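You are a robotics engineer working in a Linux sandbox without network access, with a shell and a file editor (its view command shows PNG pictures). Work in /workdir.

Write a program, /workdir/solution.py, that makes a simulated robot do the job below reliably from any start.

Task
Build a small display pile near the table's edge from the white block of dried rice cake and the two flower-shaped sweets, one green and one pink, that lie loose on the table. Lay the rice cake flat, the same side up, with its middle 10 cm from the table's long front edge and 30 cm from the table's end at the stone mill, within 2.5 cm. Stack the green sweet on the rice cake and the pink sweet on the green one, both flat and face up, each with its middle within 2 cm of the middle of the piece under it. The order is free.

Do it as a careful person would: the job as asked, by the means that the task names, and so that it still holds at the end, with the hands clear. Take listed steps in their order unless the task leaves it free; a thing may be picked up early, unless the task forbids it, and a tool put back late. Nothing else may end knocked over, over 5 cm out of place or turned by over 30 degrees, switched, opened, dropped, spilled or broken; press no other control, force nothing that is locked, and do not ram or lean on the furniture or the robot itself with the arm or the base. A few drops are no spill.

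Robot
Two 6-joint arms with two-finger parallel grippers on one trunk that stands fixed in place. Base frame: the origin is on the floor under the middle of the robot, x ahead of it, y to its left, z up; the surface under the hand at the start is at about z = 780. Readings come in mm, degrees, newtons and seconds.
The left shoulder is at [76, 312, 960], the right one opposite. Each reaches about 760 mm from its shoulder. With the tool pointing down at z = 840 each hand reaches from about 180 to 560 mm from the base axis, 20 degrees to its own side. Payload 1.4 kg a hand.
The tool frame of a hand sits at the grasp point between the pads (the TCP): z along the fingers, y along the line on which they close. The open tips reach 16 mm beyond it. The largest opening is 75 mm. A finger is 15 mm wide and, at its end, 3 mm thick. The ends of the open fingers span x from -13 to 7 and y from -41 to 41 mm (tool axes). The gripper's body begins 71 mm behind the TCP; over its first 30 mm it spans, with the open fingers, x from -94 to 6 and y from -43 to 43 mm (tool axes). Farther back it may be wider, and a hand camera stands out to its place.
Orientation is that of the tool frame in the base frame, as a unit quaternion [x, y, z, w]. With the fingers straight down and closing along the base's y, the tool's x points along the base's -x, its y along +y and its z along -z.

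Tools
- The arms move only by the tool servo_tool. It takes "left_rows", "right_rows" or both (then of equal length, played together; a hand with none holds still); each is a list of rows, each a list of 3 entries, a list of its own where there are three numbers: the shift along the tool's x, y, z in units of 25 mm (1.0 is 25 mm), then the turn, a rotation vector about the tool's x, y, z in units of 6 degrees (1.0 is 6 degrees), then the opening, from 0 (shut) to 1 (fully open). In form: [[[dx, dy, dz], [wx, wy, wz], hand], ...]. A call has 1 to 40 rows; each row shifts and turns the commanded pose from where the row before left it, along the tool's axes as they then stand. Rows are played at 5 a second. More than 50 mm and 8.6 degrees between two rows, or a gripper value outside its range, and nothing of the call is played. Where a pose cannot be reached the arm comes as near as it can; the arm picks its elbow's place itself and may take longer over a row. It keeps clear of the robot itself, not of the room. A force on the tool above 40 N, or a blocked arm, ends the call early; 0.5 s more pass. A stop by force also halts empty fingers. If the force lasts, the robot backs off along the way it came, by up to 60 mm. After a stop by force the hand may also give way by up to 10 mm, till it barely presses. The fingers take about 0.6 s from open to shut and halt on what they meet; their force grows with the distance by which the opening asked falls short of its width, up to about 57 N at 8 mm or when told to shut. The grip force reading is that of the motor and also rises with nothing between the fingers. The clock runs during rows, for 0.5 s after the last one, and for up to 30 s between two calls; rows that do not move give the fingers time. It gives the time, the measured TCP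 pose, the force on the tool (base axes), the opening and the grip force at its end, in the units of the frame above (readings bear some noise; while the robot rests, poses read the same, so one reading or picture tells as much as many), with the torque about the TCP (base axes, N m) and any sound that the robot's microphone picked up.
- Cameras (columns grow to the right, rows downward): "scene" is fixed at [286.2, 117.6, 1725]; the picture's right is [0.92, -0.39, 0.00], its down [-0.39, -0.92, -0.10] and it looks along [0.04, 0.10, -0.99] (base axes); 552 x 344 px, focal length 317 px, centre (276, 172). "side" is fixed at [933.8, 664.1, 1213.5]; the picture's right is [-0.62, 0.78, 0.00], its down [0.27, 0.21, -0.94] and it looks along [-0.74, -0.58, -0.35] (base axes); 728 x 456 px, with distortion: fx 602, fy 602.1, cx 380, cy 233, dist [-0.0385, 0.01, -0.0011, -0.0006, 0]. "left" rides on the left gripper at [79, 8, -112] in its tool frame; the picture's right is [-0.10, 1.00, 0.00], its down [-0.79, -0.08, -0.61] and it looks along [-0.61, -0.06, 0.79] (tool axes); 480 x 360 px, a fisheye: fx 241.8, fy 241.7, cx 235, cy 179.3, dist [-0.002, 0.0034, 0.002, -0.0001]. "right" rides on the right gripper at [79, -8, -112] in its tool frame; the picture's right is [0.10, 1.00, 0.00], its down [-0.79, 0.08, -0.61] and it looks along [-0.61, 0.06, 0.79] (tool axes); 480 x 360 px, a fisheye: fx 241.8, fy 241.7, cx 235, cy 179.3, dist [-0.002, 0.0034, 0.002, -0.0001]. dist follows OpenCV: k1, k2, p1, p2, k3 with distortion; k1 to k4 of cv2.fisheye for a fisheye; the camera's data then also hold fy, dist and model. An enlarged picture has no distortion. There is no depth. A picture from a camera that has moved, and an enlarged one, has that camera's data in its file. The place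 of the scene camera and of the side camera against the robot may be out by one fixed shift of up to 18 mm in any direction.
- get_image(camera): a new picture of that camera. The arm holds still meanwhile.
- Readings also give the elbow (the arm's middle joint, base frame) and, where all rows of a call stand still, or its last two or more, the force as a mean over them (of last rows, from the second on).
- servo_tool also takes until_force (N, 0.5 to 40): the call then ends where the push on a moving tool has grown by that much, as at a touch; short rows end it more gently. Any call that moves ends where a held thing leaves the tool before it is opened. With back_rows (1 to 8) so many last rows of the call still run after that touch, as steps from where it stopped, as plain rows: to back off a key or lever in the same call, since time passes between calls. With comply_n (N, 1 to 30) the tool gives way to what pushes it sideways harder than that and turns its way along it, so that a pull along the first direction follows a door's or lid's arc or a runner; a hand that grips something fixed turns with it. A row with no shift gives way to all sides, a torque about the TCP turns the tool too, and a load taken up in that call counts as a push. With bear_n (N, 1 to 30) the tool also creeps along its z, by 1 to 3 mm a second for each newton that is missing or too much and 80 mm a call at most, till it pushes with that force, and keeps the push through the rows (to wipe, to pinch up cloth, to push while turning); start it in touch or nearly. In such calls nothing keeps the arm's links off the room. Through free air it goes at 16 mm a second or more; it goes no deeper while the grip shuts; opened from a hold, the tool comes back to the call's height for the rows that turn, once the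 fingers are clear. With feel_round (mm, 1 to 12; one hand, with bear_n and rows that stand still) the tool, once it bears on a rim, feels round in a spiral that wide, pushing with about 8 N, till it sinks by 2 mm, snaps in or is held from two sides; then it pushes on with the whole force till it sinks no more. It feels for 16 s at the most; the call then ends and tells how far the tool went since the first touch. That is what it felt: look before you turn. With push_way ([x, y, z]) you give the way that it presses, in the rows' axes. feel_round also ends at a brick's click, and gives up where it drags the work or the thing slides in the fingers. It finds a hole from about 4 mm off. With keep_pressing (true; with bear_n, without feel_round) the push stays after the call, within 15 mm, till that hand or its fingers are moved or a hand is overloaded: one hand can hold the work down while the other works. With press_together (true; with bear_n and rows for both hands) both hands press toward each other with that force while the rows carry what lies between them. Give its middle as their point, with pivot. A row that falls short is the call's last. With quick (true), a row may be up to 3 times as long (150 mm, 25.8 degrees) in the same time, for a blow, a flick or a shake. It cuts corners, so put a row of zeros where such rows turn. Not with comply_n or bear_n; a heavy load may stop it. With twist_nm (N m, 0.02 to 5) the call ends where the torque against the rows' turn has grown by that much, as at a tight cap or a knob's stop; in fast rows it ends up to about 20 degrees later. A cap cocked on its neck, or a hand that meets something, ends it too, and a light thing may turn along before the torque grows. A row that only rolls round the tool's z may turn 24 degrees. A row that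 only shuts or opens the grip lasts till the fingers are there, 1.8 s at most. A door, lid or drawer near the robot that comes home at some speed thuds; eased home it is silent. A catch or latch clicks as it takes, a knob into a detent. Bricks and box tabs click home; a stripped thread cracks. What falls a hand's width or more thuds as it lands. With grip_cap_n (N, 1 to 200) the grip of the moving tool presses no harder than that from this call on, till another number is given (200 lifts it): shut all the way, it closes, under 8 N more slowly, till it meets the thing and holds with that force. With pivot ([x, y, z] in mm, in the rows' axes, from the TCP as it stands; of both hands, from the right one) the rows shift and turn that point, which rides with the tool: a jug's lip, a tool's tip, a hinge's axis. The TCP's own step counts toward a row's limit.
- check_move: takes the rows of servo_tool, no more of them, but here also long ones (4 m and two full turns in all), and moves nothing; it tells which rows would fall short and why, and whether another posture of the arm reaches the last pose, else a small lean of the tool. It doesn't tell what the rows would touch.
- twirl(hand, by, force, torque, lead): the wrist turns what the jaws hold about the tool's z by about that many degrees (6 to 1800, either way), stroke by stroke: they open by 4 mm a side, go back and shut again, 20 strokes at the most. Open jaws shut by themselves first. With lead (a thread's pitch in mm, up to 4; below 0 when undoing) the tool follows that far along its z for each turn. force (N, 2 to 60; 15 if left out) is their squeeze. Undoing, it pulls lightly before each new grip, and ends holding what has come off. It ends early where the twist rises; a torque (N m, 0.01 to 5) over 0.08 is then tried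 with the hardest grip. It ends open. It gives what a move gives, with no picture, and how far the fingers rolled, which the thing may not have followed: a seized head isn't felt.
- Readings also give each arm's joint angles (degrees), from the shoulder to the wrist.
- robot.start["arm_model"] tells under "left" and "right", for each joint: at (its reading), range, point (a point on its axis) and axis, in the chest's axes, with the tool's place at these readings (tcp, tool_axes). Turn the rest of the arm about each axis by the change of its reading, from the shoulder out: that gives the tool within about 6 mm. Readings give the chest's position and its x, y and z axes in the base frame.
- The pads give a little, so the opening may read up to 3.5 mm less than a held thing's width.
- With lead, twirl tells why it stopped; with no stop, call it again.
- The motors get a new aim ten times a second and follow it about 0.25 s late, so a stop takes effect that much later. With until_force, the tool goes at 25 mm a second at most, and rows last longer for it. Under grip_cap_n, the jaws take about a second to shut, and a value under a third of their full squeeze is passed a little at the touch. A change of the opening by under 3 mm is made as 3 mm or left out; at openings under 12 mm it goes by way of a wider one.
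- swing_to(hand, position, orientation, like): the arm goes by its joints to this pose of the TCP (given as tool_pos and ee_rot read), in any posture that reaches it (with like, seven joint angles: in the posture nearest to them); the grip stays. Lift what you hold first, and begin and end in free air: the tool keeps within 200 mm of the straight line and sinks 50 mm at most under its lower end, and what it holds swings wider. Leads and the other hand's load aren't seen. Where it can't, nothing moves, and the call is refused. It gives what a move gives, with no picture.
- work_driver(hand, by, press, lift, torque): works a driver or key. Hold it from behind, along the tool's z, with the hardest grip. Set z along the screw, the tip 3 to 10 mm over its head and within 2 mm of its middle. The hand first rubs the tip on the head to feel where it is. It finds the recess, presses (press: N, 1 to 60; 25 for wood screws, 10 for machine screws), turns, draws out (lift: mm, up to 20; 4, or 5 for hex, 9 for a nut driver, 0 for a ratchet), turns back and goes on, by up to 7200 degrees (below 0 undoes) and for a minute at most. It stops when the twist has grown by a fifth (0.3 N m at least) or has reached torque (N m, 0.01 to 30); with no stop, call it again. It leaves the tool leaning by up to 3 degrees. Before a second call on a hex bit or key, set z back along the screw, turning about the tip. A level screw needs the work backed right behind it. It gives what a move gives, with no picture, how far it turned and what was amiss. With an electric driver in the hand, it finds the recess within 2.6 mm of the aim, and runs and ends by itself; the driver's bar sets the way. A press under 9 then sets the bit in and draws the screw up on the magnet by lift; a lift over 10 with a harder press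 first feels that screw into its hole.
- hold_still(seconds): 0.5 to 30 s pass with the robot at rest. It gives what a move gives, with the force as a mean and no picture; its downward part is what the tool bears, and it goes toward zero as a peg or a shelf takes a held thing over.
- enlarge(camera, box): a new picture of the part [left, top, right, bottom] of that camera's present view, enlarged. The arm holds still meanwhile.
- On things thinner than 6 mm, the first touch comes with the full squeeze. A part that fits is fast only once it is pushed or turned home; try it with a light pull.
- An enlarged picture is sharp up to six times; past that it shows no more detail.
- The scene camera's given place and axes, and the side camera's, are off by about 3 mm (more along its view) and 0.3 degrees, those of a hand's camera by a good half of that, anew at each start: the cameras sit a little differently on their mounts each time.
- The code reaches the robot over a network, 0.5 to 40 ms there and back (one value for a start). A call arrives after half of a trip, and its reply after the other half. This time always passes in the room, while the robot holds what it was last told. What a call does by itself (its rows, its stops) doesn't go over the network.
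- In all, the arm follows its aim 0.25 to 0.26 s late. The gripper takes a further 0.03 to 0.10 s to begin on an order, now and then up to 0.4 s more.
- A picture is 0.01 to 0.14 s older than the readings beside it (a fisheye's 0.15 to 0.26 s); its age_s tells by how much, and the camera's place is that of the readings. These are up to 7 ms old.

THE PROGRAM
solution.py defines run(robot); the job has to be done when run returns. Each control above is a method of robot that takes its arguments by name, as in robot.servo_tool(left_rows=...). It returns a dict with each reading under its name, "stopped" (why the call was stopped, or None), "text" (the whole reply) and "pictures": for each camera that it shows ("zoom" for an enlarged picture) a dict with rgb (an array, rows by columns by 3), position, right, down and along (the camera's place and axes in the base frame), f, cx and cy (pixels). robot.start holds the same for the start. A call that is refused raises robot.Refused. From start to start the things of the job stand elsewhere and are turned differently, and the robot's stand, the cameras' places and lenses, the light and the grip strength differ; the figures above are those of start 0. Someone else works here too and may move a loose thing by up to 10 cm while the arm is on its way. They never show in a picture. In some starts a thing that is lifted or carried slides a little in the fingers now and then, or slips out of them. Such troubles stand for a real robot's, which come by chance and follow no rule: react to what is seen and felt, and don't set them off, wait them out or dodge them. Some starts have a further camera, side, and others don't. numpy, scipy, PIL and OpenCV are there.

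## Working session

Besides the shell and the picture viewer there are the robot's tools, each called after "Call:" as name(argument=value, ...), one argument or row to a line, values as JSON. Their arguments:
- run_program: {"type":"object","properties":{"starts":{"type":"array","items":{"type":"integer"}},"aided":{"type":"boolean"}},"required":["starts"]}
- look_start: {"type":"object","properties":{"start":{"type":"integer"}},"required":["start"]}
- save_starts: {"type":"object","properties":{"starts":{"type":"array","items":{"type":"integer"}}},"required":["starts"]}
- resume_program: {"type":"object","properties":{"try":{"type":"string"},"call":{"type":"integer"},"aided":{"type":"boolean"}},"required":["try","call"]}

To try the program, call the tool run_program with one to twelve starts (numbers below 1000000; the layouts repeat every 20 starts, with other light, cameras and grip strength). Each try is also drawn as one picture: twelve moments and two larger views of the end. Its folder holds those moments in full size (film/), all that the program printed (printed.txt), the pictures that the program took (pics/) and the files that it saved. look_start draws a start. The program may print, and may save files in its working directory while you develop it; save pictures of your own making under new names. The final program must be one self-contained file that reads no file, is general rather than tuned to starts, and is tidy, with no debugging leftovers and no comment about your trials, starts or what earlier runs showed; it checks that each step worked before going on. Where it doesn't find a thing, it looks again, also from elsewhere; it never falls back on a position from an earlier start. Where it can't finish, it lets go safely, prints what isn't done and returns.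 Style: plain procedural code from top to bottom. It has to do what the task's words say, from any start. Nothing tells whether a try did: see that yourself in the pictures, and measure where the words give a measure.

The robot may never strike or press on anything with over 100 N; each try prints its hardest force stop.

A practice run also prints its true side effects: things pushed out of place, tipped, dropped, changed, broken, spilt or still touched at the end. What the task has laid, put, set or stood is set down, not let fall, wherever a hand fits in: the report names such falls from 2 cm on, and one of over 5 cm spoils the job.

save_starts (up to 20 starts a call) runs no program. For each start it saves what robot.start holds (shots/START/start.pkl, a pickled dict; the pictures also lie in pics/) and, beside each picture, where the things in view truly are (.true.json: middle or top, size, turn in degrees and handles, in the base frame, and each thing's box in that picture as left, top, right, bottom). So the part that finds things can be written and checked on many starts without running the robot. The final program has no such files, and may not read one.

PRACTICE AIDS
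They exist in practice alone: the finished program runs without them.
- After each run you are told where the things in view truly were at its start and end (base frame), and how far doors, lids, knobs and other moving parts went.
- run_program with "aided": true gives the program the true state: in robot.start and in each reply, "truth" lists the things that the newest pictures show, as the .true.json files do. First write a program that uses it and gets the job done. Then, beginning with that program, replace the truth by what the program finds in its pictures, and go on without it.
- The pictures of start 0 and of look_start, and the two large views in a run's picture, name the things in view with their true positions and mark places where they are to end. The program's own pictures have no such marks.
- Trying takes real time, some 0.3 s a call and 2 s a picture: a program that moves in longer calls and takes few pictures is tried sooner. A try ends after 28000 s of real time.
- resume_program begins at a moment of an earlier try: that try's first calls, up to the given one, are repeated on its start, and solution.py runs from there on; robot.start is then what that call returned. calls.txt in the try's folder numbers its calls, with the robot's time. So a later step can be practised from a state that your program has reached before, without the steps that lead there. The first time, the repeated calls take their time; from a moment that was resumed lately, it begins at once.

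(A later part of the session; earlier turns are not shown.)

View /workdir/pics/mside.png

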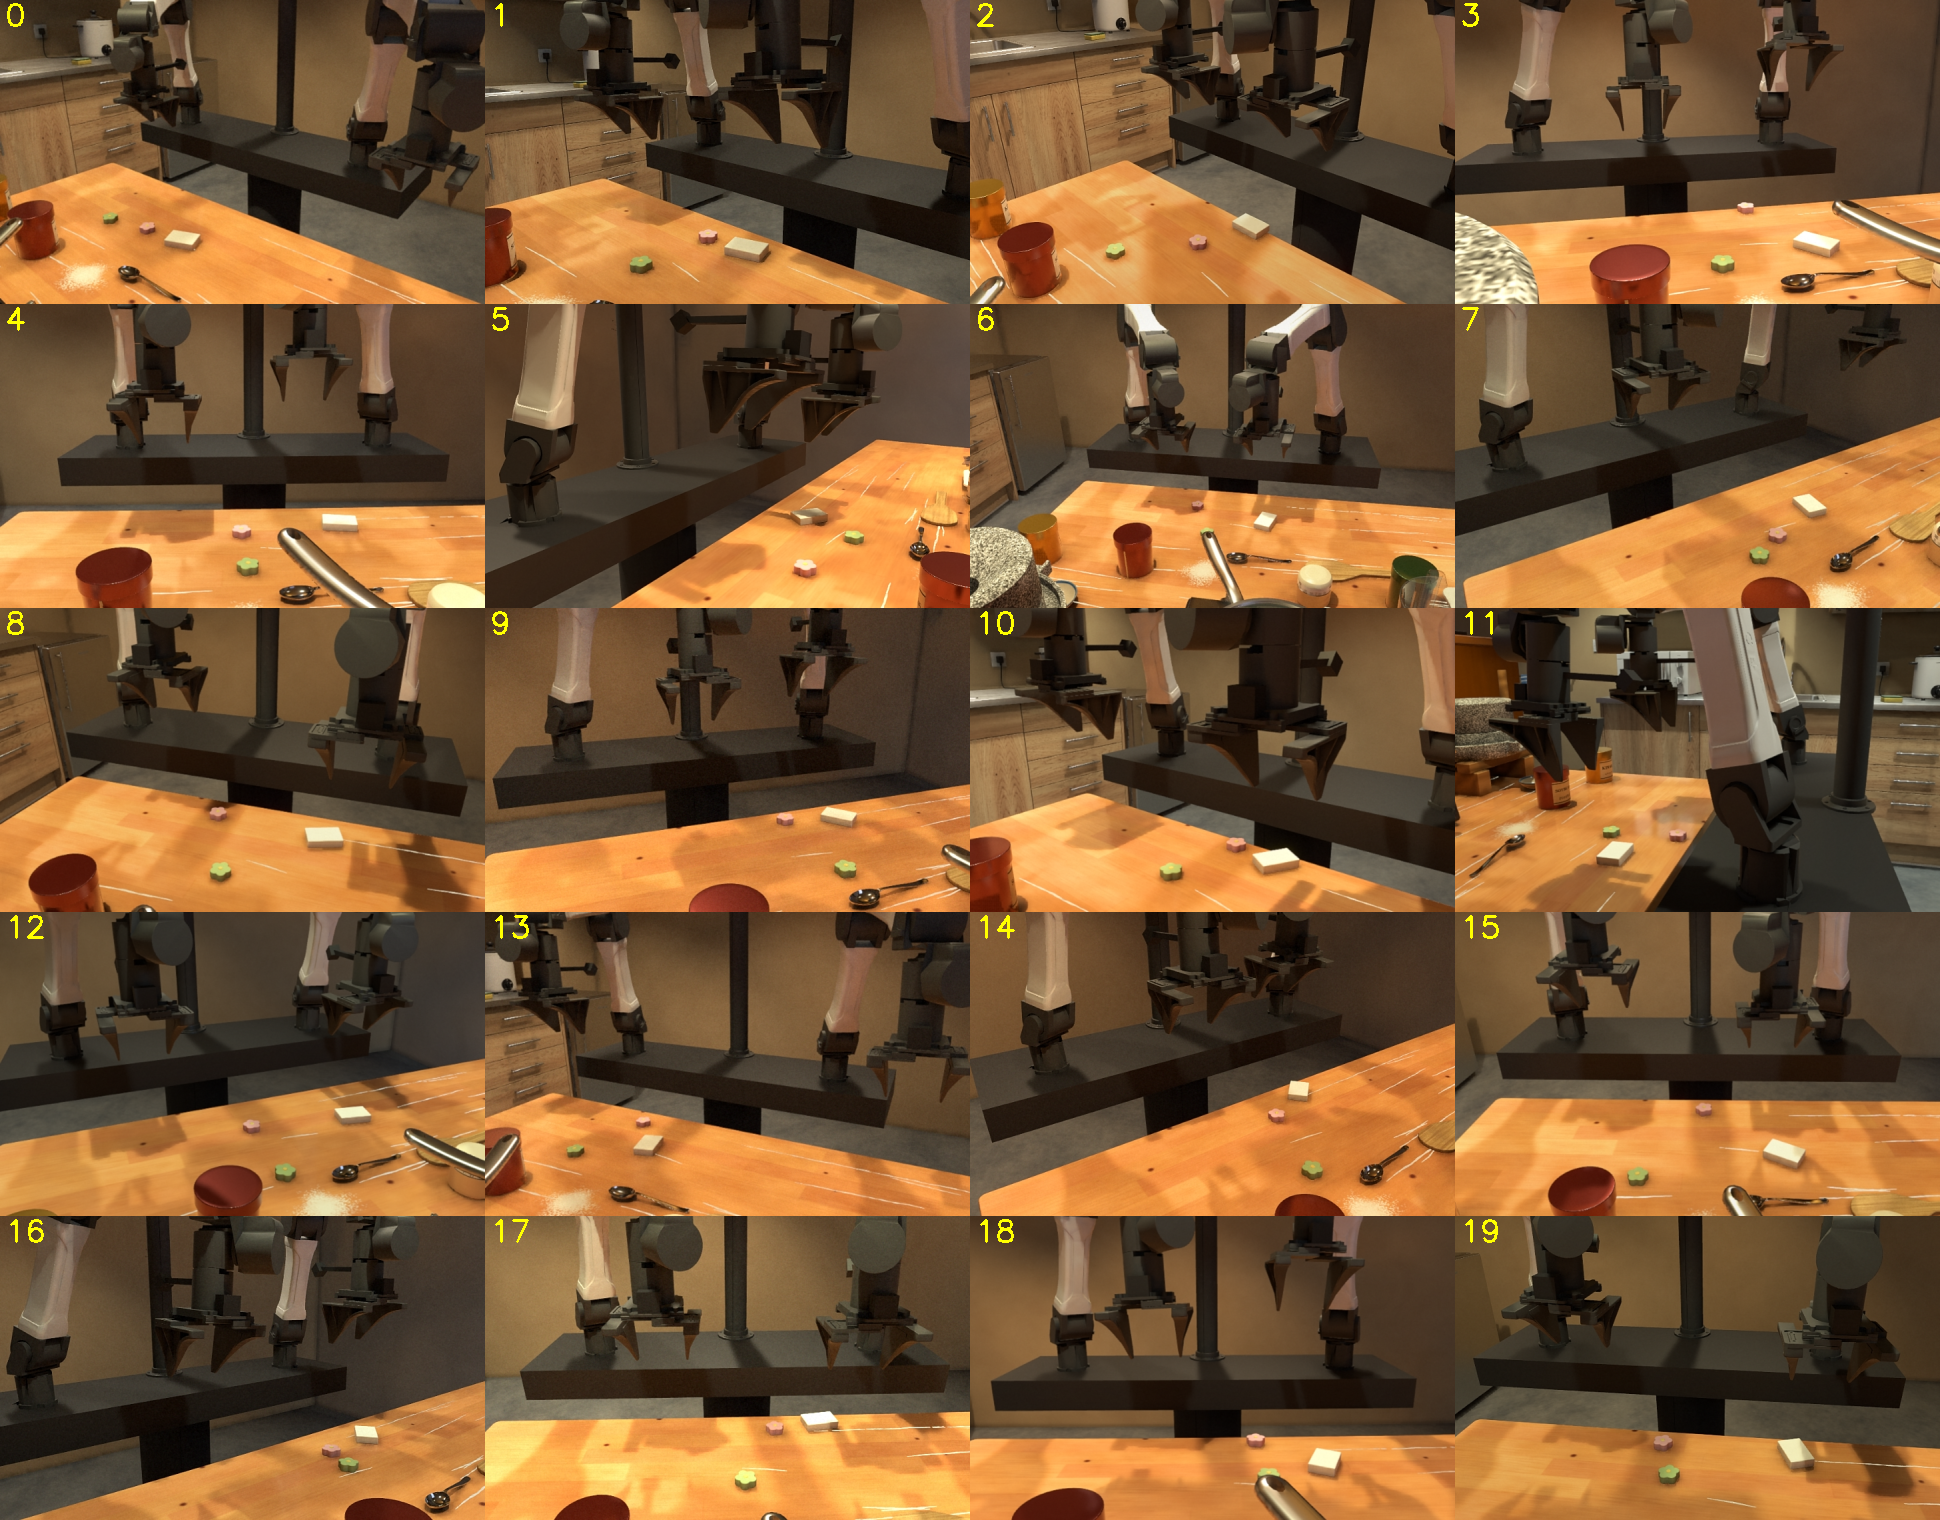

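View /workdir/pics/mright.png

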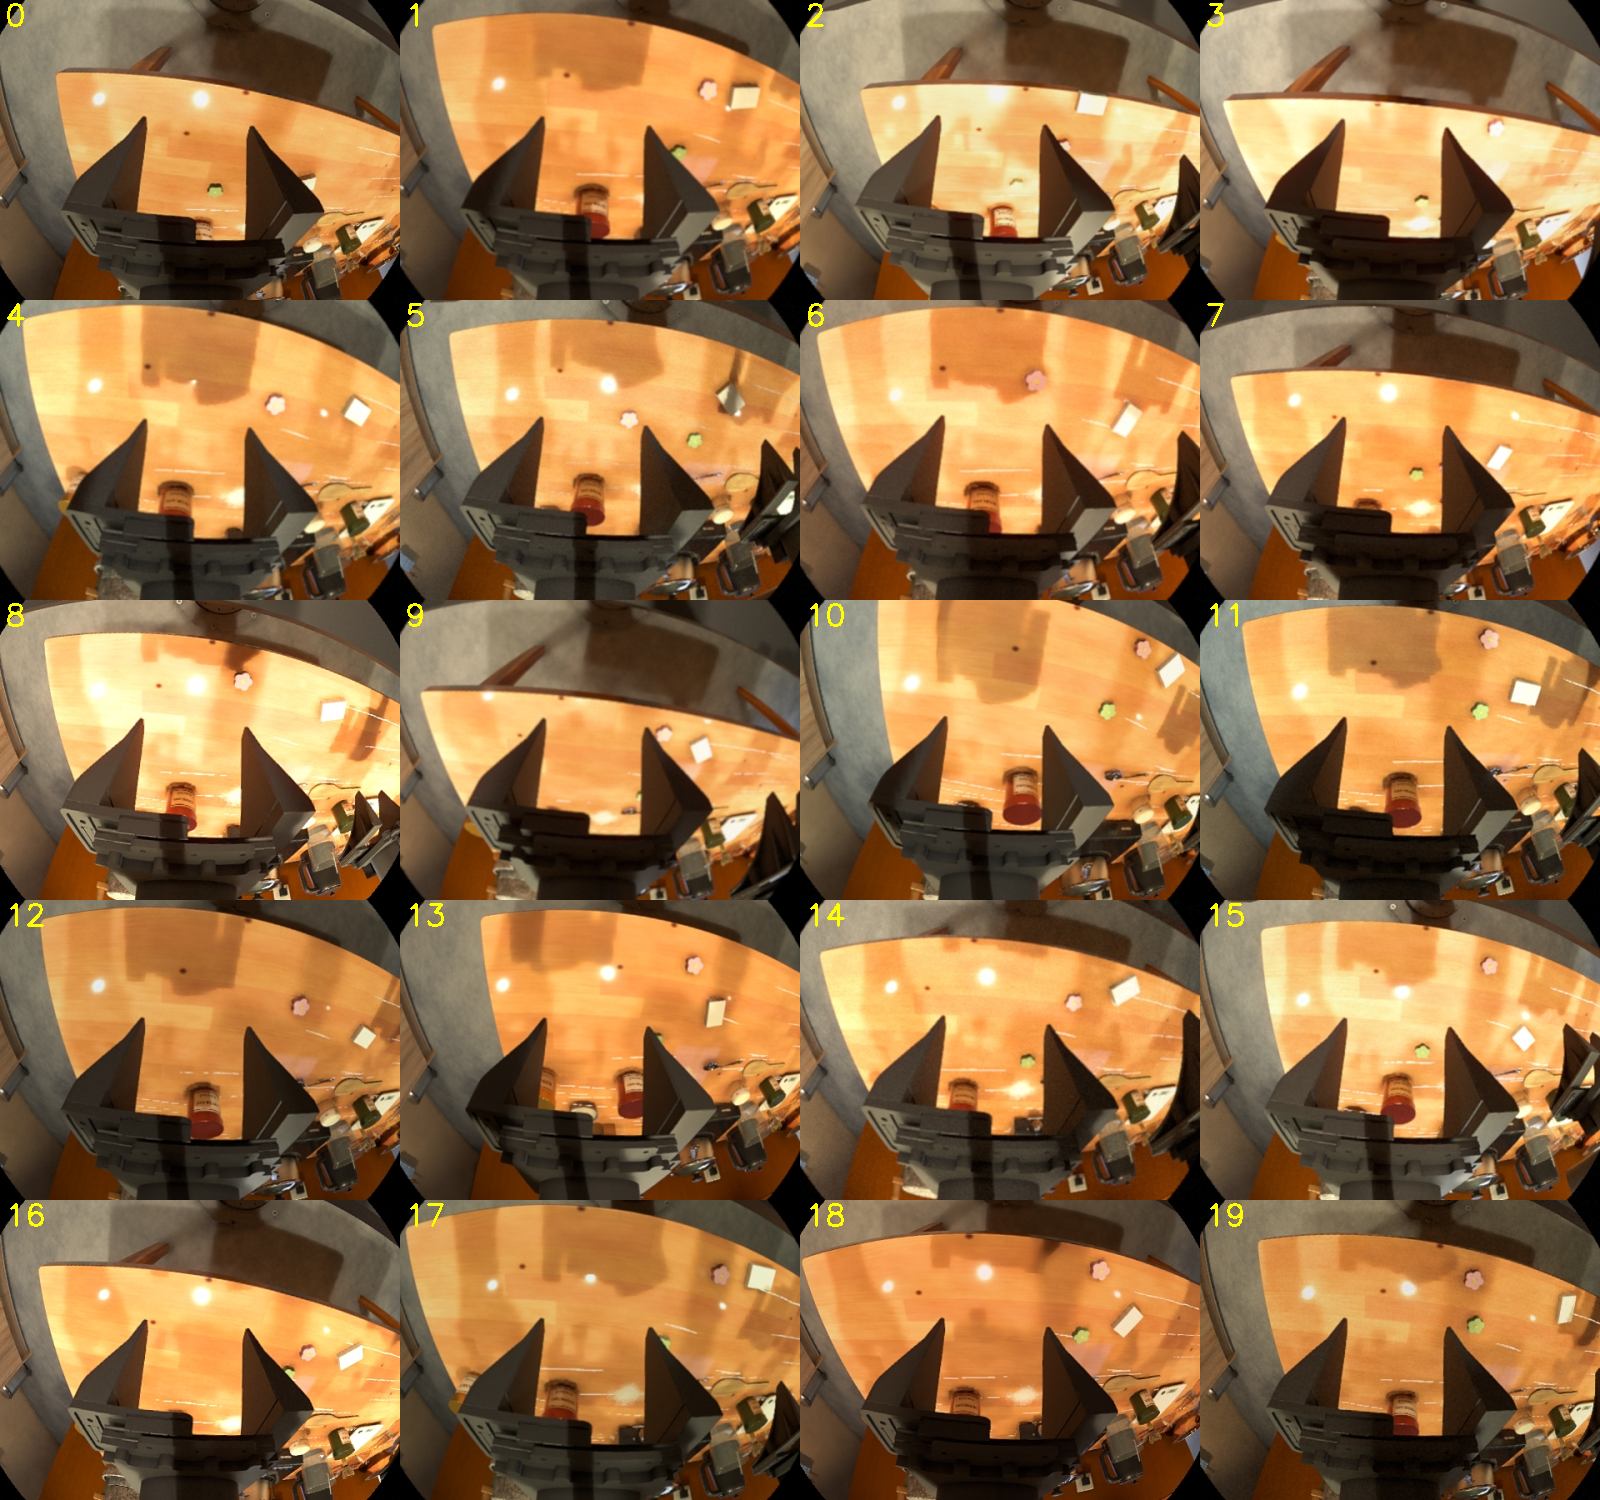

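```bash
cd /workdir; cat > solution.py <<'E'
import numpy as np, pickle
from scipy.spatial.transform import Rotation as Rot
def pose(r,h): return np.array(r[h+'_tool_pos'],float), Rot.from_quat(r[h+'_ee_rot']).as_matrix()
DOWN=np.diag([-1.,1,-1])
def ori(yaw,tilt): return Rot.from_euler('z',yaw,degrees=True).as_matrix()@Rot.from_euler('y',-tilt,degrees=True).as_matrix()@DOWN
def run(robot):
    log=[]
    cmd={h:pose(robot.start,h) for h in('left','right')}
    def go(h,p,R,g=1.0,step=30,hold=2,**k):
        p0,R0=cmd[h]; p=np.array(p,float)
        rv=Rot.from_matrix(R0.T@R).as_rotvec()
        n=int(max(1,np.ceil(np.linalg.norm(p-p0)/step),np.ceil(np.degrees(np.linalg.norm(rv))/6)))
        rows=[];Rc=R0
        for i in range(n):
            rows.append([list(Rc.T@(p-p0)/n/25),list(np.degrees(rv)/n/6),g]); Rc=Rc@Rot.from_rotvec(rv/n).as_matrix()
        rows+=[[[0,0,0],[0,0,0],g]]*hold
        r=robot.servo_tool(**{h+'_rows':rows},**k); cmd[h]=(p,R)
        q,Q=pose(r,h)
        print(h,'t',r['time'],'cmd',p.round(1),'err',(q-p).round(1),np.degrees(Rot.from_matrix(Q@R.T).as_rotvec()).round(1),'F',r[h+'_wrist_force'],r[h+'_gripper_width'],r['stopped'],list(r['pictures']))
        log.append((h,p,R,r)); return r
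    T={}
    for t in robot.start['truth']:
        print(t)
    r=go('right',[420,-70,900],ori(25,15)); print(r['text']); print(r.keys())
    r=go('right',[420,-70,900],ori(25,15))
    r=go('right',[500,-70,860],ori(25,15))
    for dz in (-10,-20,-25,-30,-33,-36,-33,-30,-27,-24,-20):
        go('right',[515,-65,860+dz],ori(25,15),hold=1)
    for dx in (2,4,6,8,10,8,6,4,2,0):
        go('right',[515+dx,-65,840],ori(25,15),hold=1)
    r=robot.get_image(camera='right'); log.append(('img',r)); print(r['text'])
    r=robot.enlarge(camera='right',box=[160,90,320,210]); log.append(('img',r)); print(r['text'],{k:v for k,v in r['pictures']['zoom'].items() if k!='rgb'},r['pictures']['zoom']['rgb'].shape)
    r=robot.enlarge(camera='side',box=[100,220,260,360]); log.append(('img',r))
    go('right',[420,-100,900],ori(25,15),g=0)
    r=robot.get_image(camera='right'); log.append(('img',r))
    go('right',[420,-100,850],ori(40,0),g=0.5)
    r=robot.get_image(camera='side'); log.append(('img',r))
    r=robot.enlarge(camera='side',box=[120,150,300,300]); log.append(('img',r))
    go('right',[350,-350,950],ori(0,0),g=1)
    r=robot.enlarge(camera='scene',box=[310,150,400,240]); log.append(('img',r));print(r['text'],{k:v for k,v in r['pictures']['zoom'].items() if k!='rgb'},r['pictures']['zoom']['rgb'].shape)
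    r=robot.enlarge(camera='scene',box=[0,0,552,344]); log.append(('img',r));print(r['pictures']['zoom']['rgb'].shape)
    r=robot.check_move(right_rows=[[[-10,0,0],[0,0,0],1]]);print(r)
    pickle.dump(log,open('log.pkl','wb'))
E
```

```text
(no output)
```

Call:
run_program(
  starts=[0],
  aided=true,
)

```text
start 0: the program ran to its end; ended at 30 s after 36 calls; force stops 0; side effects: none; picture: runs/002_start0/film.png
truly, at the start (base frame, mm): dried rice cake middle [491.0, 127.0, 787.0], turned 112.0 degrees; table front strip top [460.0, 380.0, 780.0], turned -90.0 degrees; pressed sugar sweet middle [529.0, -61.0, 786.0], turned 80.0 degrees; pressed sugar sweet middle [505.0, 36.0, 786.0], turned 40.0 degrees; wooden paddle middle [625.0, 382.0, 784.0], turned -86.0 degrees; tin lid middle [680.0, -70.0, 859.0], turned -98.0 degrees; tin lid middle [705.0, 460.0, 859.0], turned -98.0 degrees; soybean tin middle [680.0, -70.0, 822.0], turned -98.0 degrees; matcha tin middle [705.0, 460.0, 822.0], turned -98.0 degrees; tin lid middle [680.0, -280.0, 859.0], turned -98.0 degrees; soybean flour tin middle [680.0, -280.0, 822.0], turned -98.0 degrees
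truly, at the end (base frame, mm): dried rice cake middle [491.0, 127.0, 787.0], turned 112.0 degrees; table front strip top [460.0, 380.0, 780.0], turned -90.0 degrees; pressed sugar sweet middle [520.0, 0.0, 786.0], turned 82.0 degrees; pressed sugar sweet middle [505.0, 36.0, 786.0], turned 40.0 degrees; tin lid middle [680.0, -280.0, 859.0], turned -98.0 degrees; soybean flour tin middle [680.0, -280.0, 822.0], turned -98.0 degrees; wooden paddle middle [625.0, 382.0, 784.0], turned -86.0 degrees; tin lid middle [705.0, 460.0, 859.0], turned -98.0 degrees; matcha tin middle [705.0, 460.0, 822.0], turned -98.0 degrees; tin lid middle [680.0, -70.0, 859.0], turned -98.0 degrees; soybean tin middle [680.0, -70.0, 822.0], turned -98.0 degrees
truly, parts that move: induction plate heat dial turns from 210 (shut) to 0 (open) degrees: 210 at the start, 210 to 210 on the way, 210 at the end; kitchen timer dial turns from 0 (shut) to 355 (open) degrees: 0 at the start, 0 to 0 on the way, 0 at the end

right t 30.2 cmd [ 350. -350.  950.] err [ 0.3  0.3 -5.2] [-0.1  0.8 -0.1] F [1.0, -0.5, -1.5] 75.0 None []
3.82 times; it has an f, cx and cy of its own {'position': array([ 286.2,  117.6, 1725. ]), 'right': array([ 0.9212, -0.389 ,  0.    ]), 'down': array([-0.3869, -0.9163, -0.1038]), 'along': array([ 0.0404,  0.0956, -0.9946]), 'f': 1211.9, 'cx': -26.0, 'cy': 84.1, 'age_s': 0.106} (344, 552, 3)
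(344, 552, 3)
{'stopped': None, 'text': 'right hand would fall short: row 1 (row 1: joint 4 at its end (1 is at the shoulder); short by 125.0 mm and 0.0 degrees; no clear posture reaches the last pose from here; it does with the tool turned by [0.0, -30.0, 0.0] degrees about the base axes)', 'right hand would fall short': 'row 1 (row 1: joint 4 at its end (1 is at the shoulder); short by 125.0 mm and 0.0 degrees; no clear posture reaches the last pose from here; it does with the tool turned by [0.0, -30.0, 0.0] degrees about the base axes)', 'truth': [{'name': 'dried rice cake', 'centre': [491.0, 127.0, 787.0], 'size': [60.0, 40.0, 15.0], 'yaw': 112.0, 'tilt': 0, 'foot_top_z': [780.0, 795.0]}, {'name': 'table front strip', 'top': [460.0, 380.0, 780.0], 'size': [1400.0, 240.0], 'yaw': -90.0}, {'name': 'pressed sugar sweet', 'centre': [520.0, 0.0, 786.0], 'size': [31.0, 32.0, 13.0], 'yaw': 82.0, 'tilt': 0, 'foot_top_z': [780.0, 793.0]}, {'name': 'pressed sugar sweet', 'centre': [505.0, 36.0, 786.0], 'size': [31.0, 32.0, 13.0], 'yaw': 40.0, 'tilt': 0, 'foot_top_z': [780.0, 793.0]}, {'name': 'tin lid', 'centre': [680.0, -280.0, 859.0], 'size': [78.0, 77.0, 18.0], 'yaw': -98.0, 'tilt': 0, 'foot_top_z': [850.0, 868.0]}, {'name': 'soybean flour tin', 'centre': [680.0, -280.0, 822.0], 'size': [72.0, 72.0, 85.0], 'yaw': -98.0, 'tilt': 0, 'foot_top_z': [780.0, 865.0]}, {'name': 'wooden paddle', 'centre': [625.0, 382.0, 784.0], 'size': [215.0, 66.0, 8.0], 'yaw': -86.0, 'tilt': 0, 'foot_top_z': [780.0, 788.0]}, {'name': 'tin lid', 'centre': [705.0, 460.0, 859.0], 'size': [78.0, 77.0, 18.0], 'yaw': -98.0, 'tilt': 0, 'foot_top_z': [850.0, 868.0]}, {'name': 'matcha tin', 'centre': [705.0, 460.0, 822.0], 'size': [72.0, 72.0, 85.0], 'yaw': -98.0, 'tilt': 0, 'foot_top_z': [780.0, 865.0]},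 {'name': 'tin lid', 'centre': [680.0, -70.0, 859.0], 'size': [78.0, 77.0, 18.0], 'yaw': -98.0, 'tilt': 0, 'foot_top_z': [850.0, 868.0]}, {'name': 'soybean tin', 'centre': [680.0, -70.0, 822.0], 'size': [72.0, 72.0, 85.0], 'yaw': -98.0, 'tilt': 0, 'foot_top_z': [780.0, 865.0]}], 'pictures': {}}
```

```bash
cd /workdir; ls runs/002_start0 runs/002_start0/pics; cut -c1-400 runs/002_start0/printed.txt | grep -v "^{'name"; head -5 runs/002_start0/calls.txt
```

```text
runs/002_start0:
calls.txt
film
film.png
log.pkl
pics
printed.txt
solution.py

runs/002_start0/pics:
000_left.json
000_left.png
000_right.json
000_right.png
000_scene.json
000_scene.png
000_side.json
000_side.png
029_right.json
029_right.png
030_zoom.json
030_zoom.png
031_zoom.json
031_zoom.png
033_right.json
033_right.png
036_side.json
036_side.png
037_zoom.json
037_zoom.png
039_zoom.json
039_zoom.png
040_zoom.json
040_zoom.png
right t 2.0 cmd [420. -70. 900.] err [-1.5 -2.1  1.8] [ 0.3  0.4 -0.6] F [-3.3, -3.4, -1.0] 75.0 None []
time: 2.0
left_tool_pos: [323.2, 526.8, 952.6]
left_ee_rot: [-0.001, 1.0, 0.007, 0.002]
left_wrist_force: [0.1, 0.4, 0.2]
left_mean force: [-0.05, 0.05, -0.12]
left_moment: [0.02, 0.02, -0.01]
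left_gripper_width: 75.0
left_grip_force: 0.0
left_joint angles: [-36.2, 23.9, 0.0, 81.7, 73.7, 90.5, -36.2]
left_elbow: [163.1, 375.0, 1201.2]
right_tool_pos: [418.5, -72.1, 901.8]
right_ee_rot: [-0.209, 0.969, 0.031, 0.125]
right_wrist_force: [-3.3, -3.4, -1.0]
right_mean force: [-5.12, -4.0, -0.55]
right_moment: [0.0, 0.04, -0.06]
right_gripper_width: 75.0
right_grip_force: 0.0
right_joint angles: [32.3, 31.2, 0.0, 81.8, 52.2, 91.7, 7.7]
right_elbow: [192.9, -216.0, 1186.0]
right joints allow a turn about the tool's z of: [110.0, -130.0]
chest position: [-0.3, 0.1, 960.0]
chest axes: [[1.0, 0.0, 0.0], [0.0, 1.0, 0.0], [0.0, 0.0, 1.0]]
dict_keys(['stopped', 'text', 'time', 'left_tool_pos', 'left_ee_rot', 'left_wrist_force', 'left_mean force', 'left_moment', 'left_gripper_width', 'left_grip_force', 'left_joint angles', 'left_elbow', 'right_tool_pos', 'right_ee_rot', 'right_wrist_force', 'right_mean force', 'right_moment', 'right_gripper_width', 'right_grip_force', 'right_joint angles', 'right_elbow', "right joints allow a turn ab
right t 3.1 cmd [420. -70. 900.] err [-1.5 -2.1  1.8] [ 0.3  0.3 -0.6] F [-4.5, -2.9, 0.4] 75.0 None []
right t 4.6 cmd [500. -70. 860.] err [ 2.2 -0.2  3.1] [ 0.1 -0.6 -0.4] F [-6.6, -2.3, -0.6] 75.0 None []
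right t 5.5 cmd [515. -65. 850.] err [ 1.1 -0.6  2.4] [-0.1 -0.7 -0.3] F [-5.7, -2.3, -0.2] 75.0 None []
right t 6.4 cmd [515. -65. 840.] err [2.6 0.7 7.4] [ 0.2 -0.8 -0.3] F [0.4, 1.2, 2.1] 75.0 None []
right t 7.3 cmd [515. -65. 835.] err [1.8 0.6 7.3] [ 0.1 -0.7 -0.3] F [1.3, -0.3, 0.9] 75.0 None []
right t 8.2 cmd [515. -65. 830.] err [1.7 0.2 6.2] [-0.1 -0.6 -0.3] F [1.2, 0.3, 1.4] 75.0 None []
right t 9.2 cmd [515. -65. 827.] err [1.4 0.  6. ] [ 0.  -0.5 -0.3] F [3.5, 2.1, 0.7] 75.0 None []
right t 10.1 cmd [515. -65. 824.] err [1.8 0.3 7.2] [ 0.  -0.5 -0.3] F [-2.9, -0.7, 0.4] 75.0 None []
right t 11.0 cmd [515. -65. 827.] err [1.9 0.3 4.5] [ 0.  -0.6 -0.3] F [0.3, 0.2, 1.4] 75.0 None []
right t 11.9 cmd [515. -65. 830.] err [ 0.4 -0.5  1.6] [-0.1 -0.3 -0.3] F [-6.0, -3.3, -0.1] 75.0 None []
right t 12.8 cmd [515. -65. 833.] err [1.2 0.  1.8] [-0.1 -0.3 -0.3] F [-2.6, -0.8, -0.6] 75.0 None []
right t 13.7 cmd [515. -65. 836.] err [ 0.  -0.9 -0.6] [-0.3 -0.1 -0.4] F [-2.6, -0.2, -0.2] 75.0 None []
right t 14.7 cmd [515. -65. 840.] err [ 1.1 -0.6  2.6] [-0.1 -0.3 -0.3] F [3.7, 1.9, 0.1] 75.0 None []
right t 15.6 cmd [517. -65. 840.] err [0.7 0.5 4.4] [ 0.  -0.5 -0.3] F [-6.7, -2.7, -0.7] 75.0 None []
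right t 16.5 cmd [519. -65. 840.] err [0.4 0.4 4.9] [-0.1 -0.6 -0.3] F [-7.3, -3.8, 0.2] 75.0 None []
right t 17.4 cmd [521. -65. 840.] err [0.9 0.5 4. ] [-0.1 -0.5 -0.4] F [-7.7, -2.8, -0.5] 75.0 None []
right t 18.3 cmd [523. -65. 840.] err [0.6 0.9 3.6] [-0.1 -0.5 -0.4] F [-8.2, -3.6, -0.6] 75.0 None []
right t 19.2 cmd [525. -65. 840.] err [ 0.9 -0.5  4.2] [ 0.1 -0.6 -0.4] F [-7.5, -2.3, -1.6] 75.0 None []
right t 20.1 cmd [523. -65. 840.] err [ 1.2 -0.7  1.8] [-0.1 -0.3 -0.5] F [2.7, 2.1, 0.2] 75.0 None []
right t 21.1 cmd [521. -65. 840.] err [-0.7 -2.2 -5.2] [-0.6  0.6 -0.4] F [4.6, 2.1, 0.4] 75.0 None []
right t 22.0 cmd [519. -65. 840.] err [ 0.4 -2.  -6.8] [-0.6  0.6 -0.4] F [6.7, 3.4, 0.1] 75.0 None []
right t 22.9 cmd [517. -65. 840.] err [-0.2 -2.7 -7.1] [-0.7  0.9 -0.3] F [6.9, 4.2, 0.5] 75.0 None []
right t 23.8 cmd [515. -65. 840.] err [ 0.1 -3.1 -7.6] [-0.7  0.9 -0.3] F [7.1, 4.3, 0.0] 75.0 None []
taken
2.75 times; it has an f, cx and cy of its own {'position': array([ 424.2, -117.1,  922.9]), 'right': array([-0.5023,  0.8641, -0.0284]), 'down': array([0.5258, 0.3313, 0.7834]), 'along': array([ 0.6864,  0.3787, -0.6209]), 'f': 664.7, 'cx': 223.6, 'cy': 330.2, 'age_s': 0.2} (480, 480, 3)
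right t 25.6 cmd [ 420. -100.  900.] err [ 1.3 -1.4 -2.9] [-0.4  0.7  0.1] F [4.4, 2.3, 0.5] 0.0 None []
right t 27.3 cmd [ 420. -100.  850.] err [ 1.  -2.9  3.6] [ 0.  -0.5 -0.6] F [-3.7, -3.2, -0.4] 38.0 None []
right t 30.2 cmd [ 350. -350.  950.] err [ 0.3  0.3 -5.2] [-0.1  0.8 -0.1] F [1.0, -0.5, -1.5] 75.0 None []
3.82 times; it has an f, cx and cy of its own {'position': array([ 286.2,  117.6, 1725. ]), 'right': array([ 0.9212, -0.389 ,  0.    ]), 'down': array([-0.3869, -0.9163, -0.1038]), 'along': array([ 0.0404,  0.0956, -0.9946]), 'f': 1211.9, 'cx': -26.0, 'cy': 84.1, 'age_s': 0.106} (344, 552, 3)
(344, 552, 3)
{'stopped': None, 'text': 'right hand would fall short: row 1 (row 1: joint 4 at its end (1 is at the shoulder); short by 125.0 mm and 0.0 degrees; no clear posture reaches the last pose from here; it does with the tool turned by [0.0, -30.0, 0.0] degrees about the base axes)', 'right hand would fall short': 'row 1 (row 1: joint 4 at its end (1 is at the shoulder); short by 125.0 mm and 0.0 degree
1 2.0 s servo_tool
2 3.1 s servo_tool
3 4.6 s servo_tool
4 5.5 s servo_tool
5 6.4 s servo_tool
```

View /workdir/runs/002_start0/film.png

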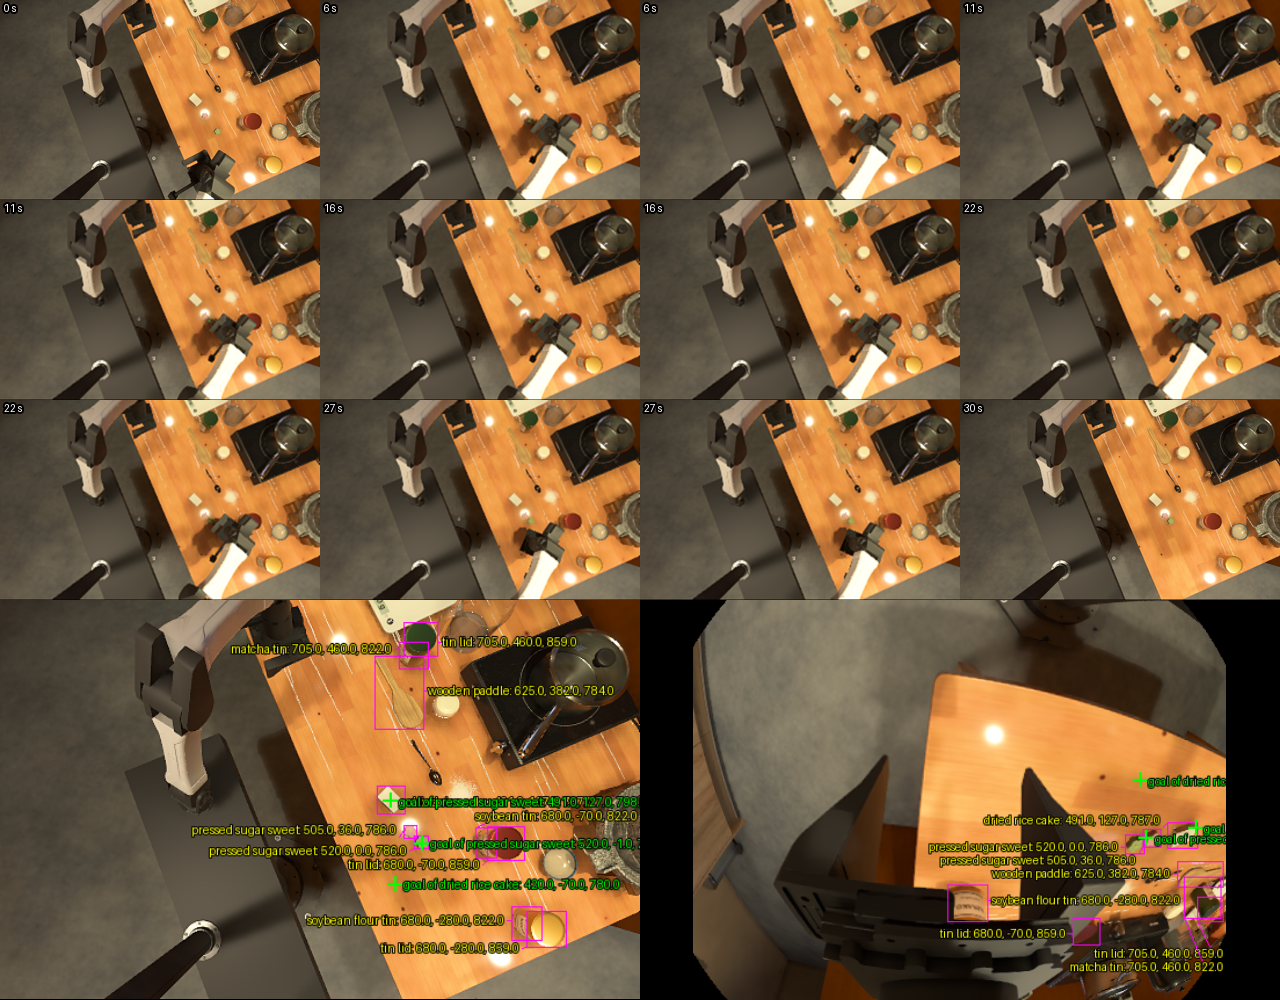

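```bash
cd /workdir/runs/002_start0/pics; python3 - <<'E'
import cv2,numpy as np
fs=['029_right','030_zoom','031_zoom','033_right','036_side','037_zoom','039_zoom']
ims=[cv2.imread(f+'.png') for f in fs]
print([i.shape for i in ims])
W=np.zeros((1400,1700,3),np.uint8)
pos=[(0,0),(490,0),(980,0),(0,490),(0,900),(740,900),(490,490)]
for im,(x,y) in zip(ims,pos): W[y:y+im.shape[0],x:x+im.shape[1]]=im[:1400-y,:1700-x]
cv2.imwrite('/workdir/pics/a.png',W)
E
```

```text
[(360, 480, 3), (480, 480, 3), (453, 728, 3), (360, 480, 3), (456, 728, 3), (453, 728, 3), (344, 552, 3)]
```

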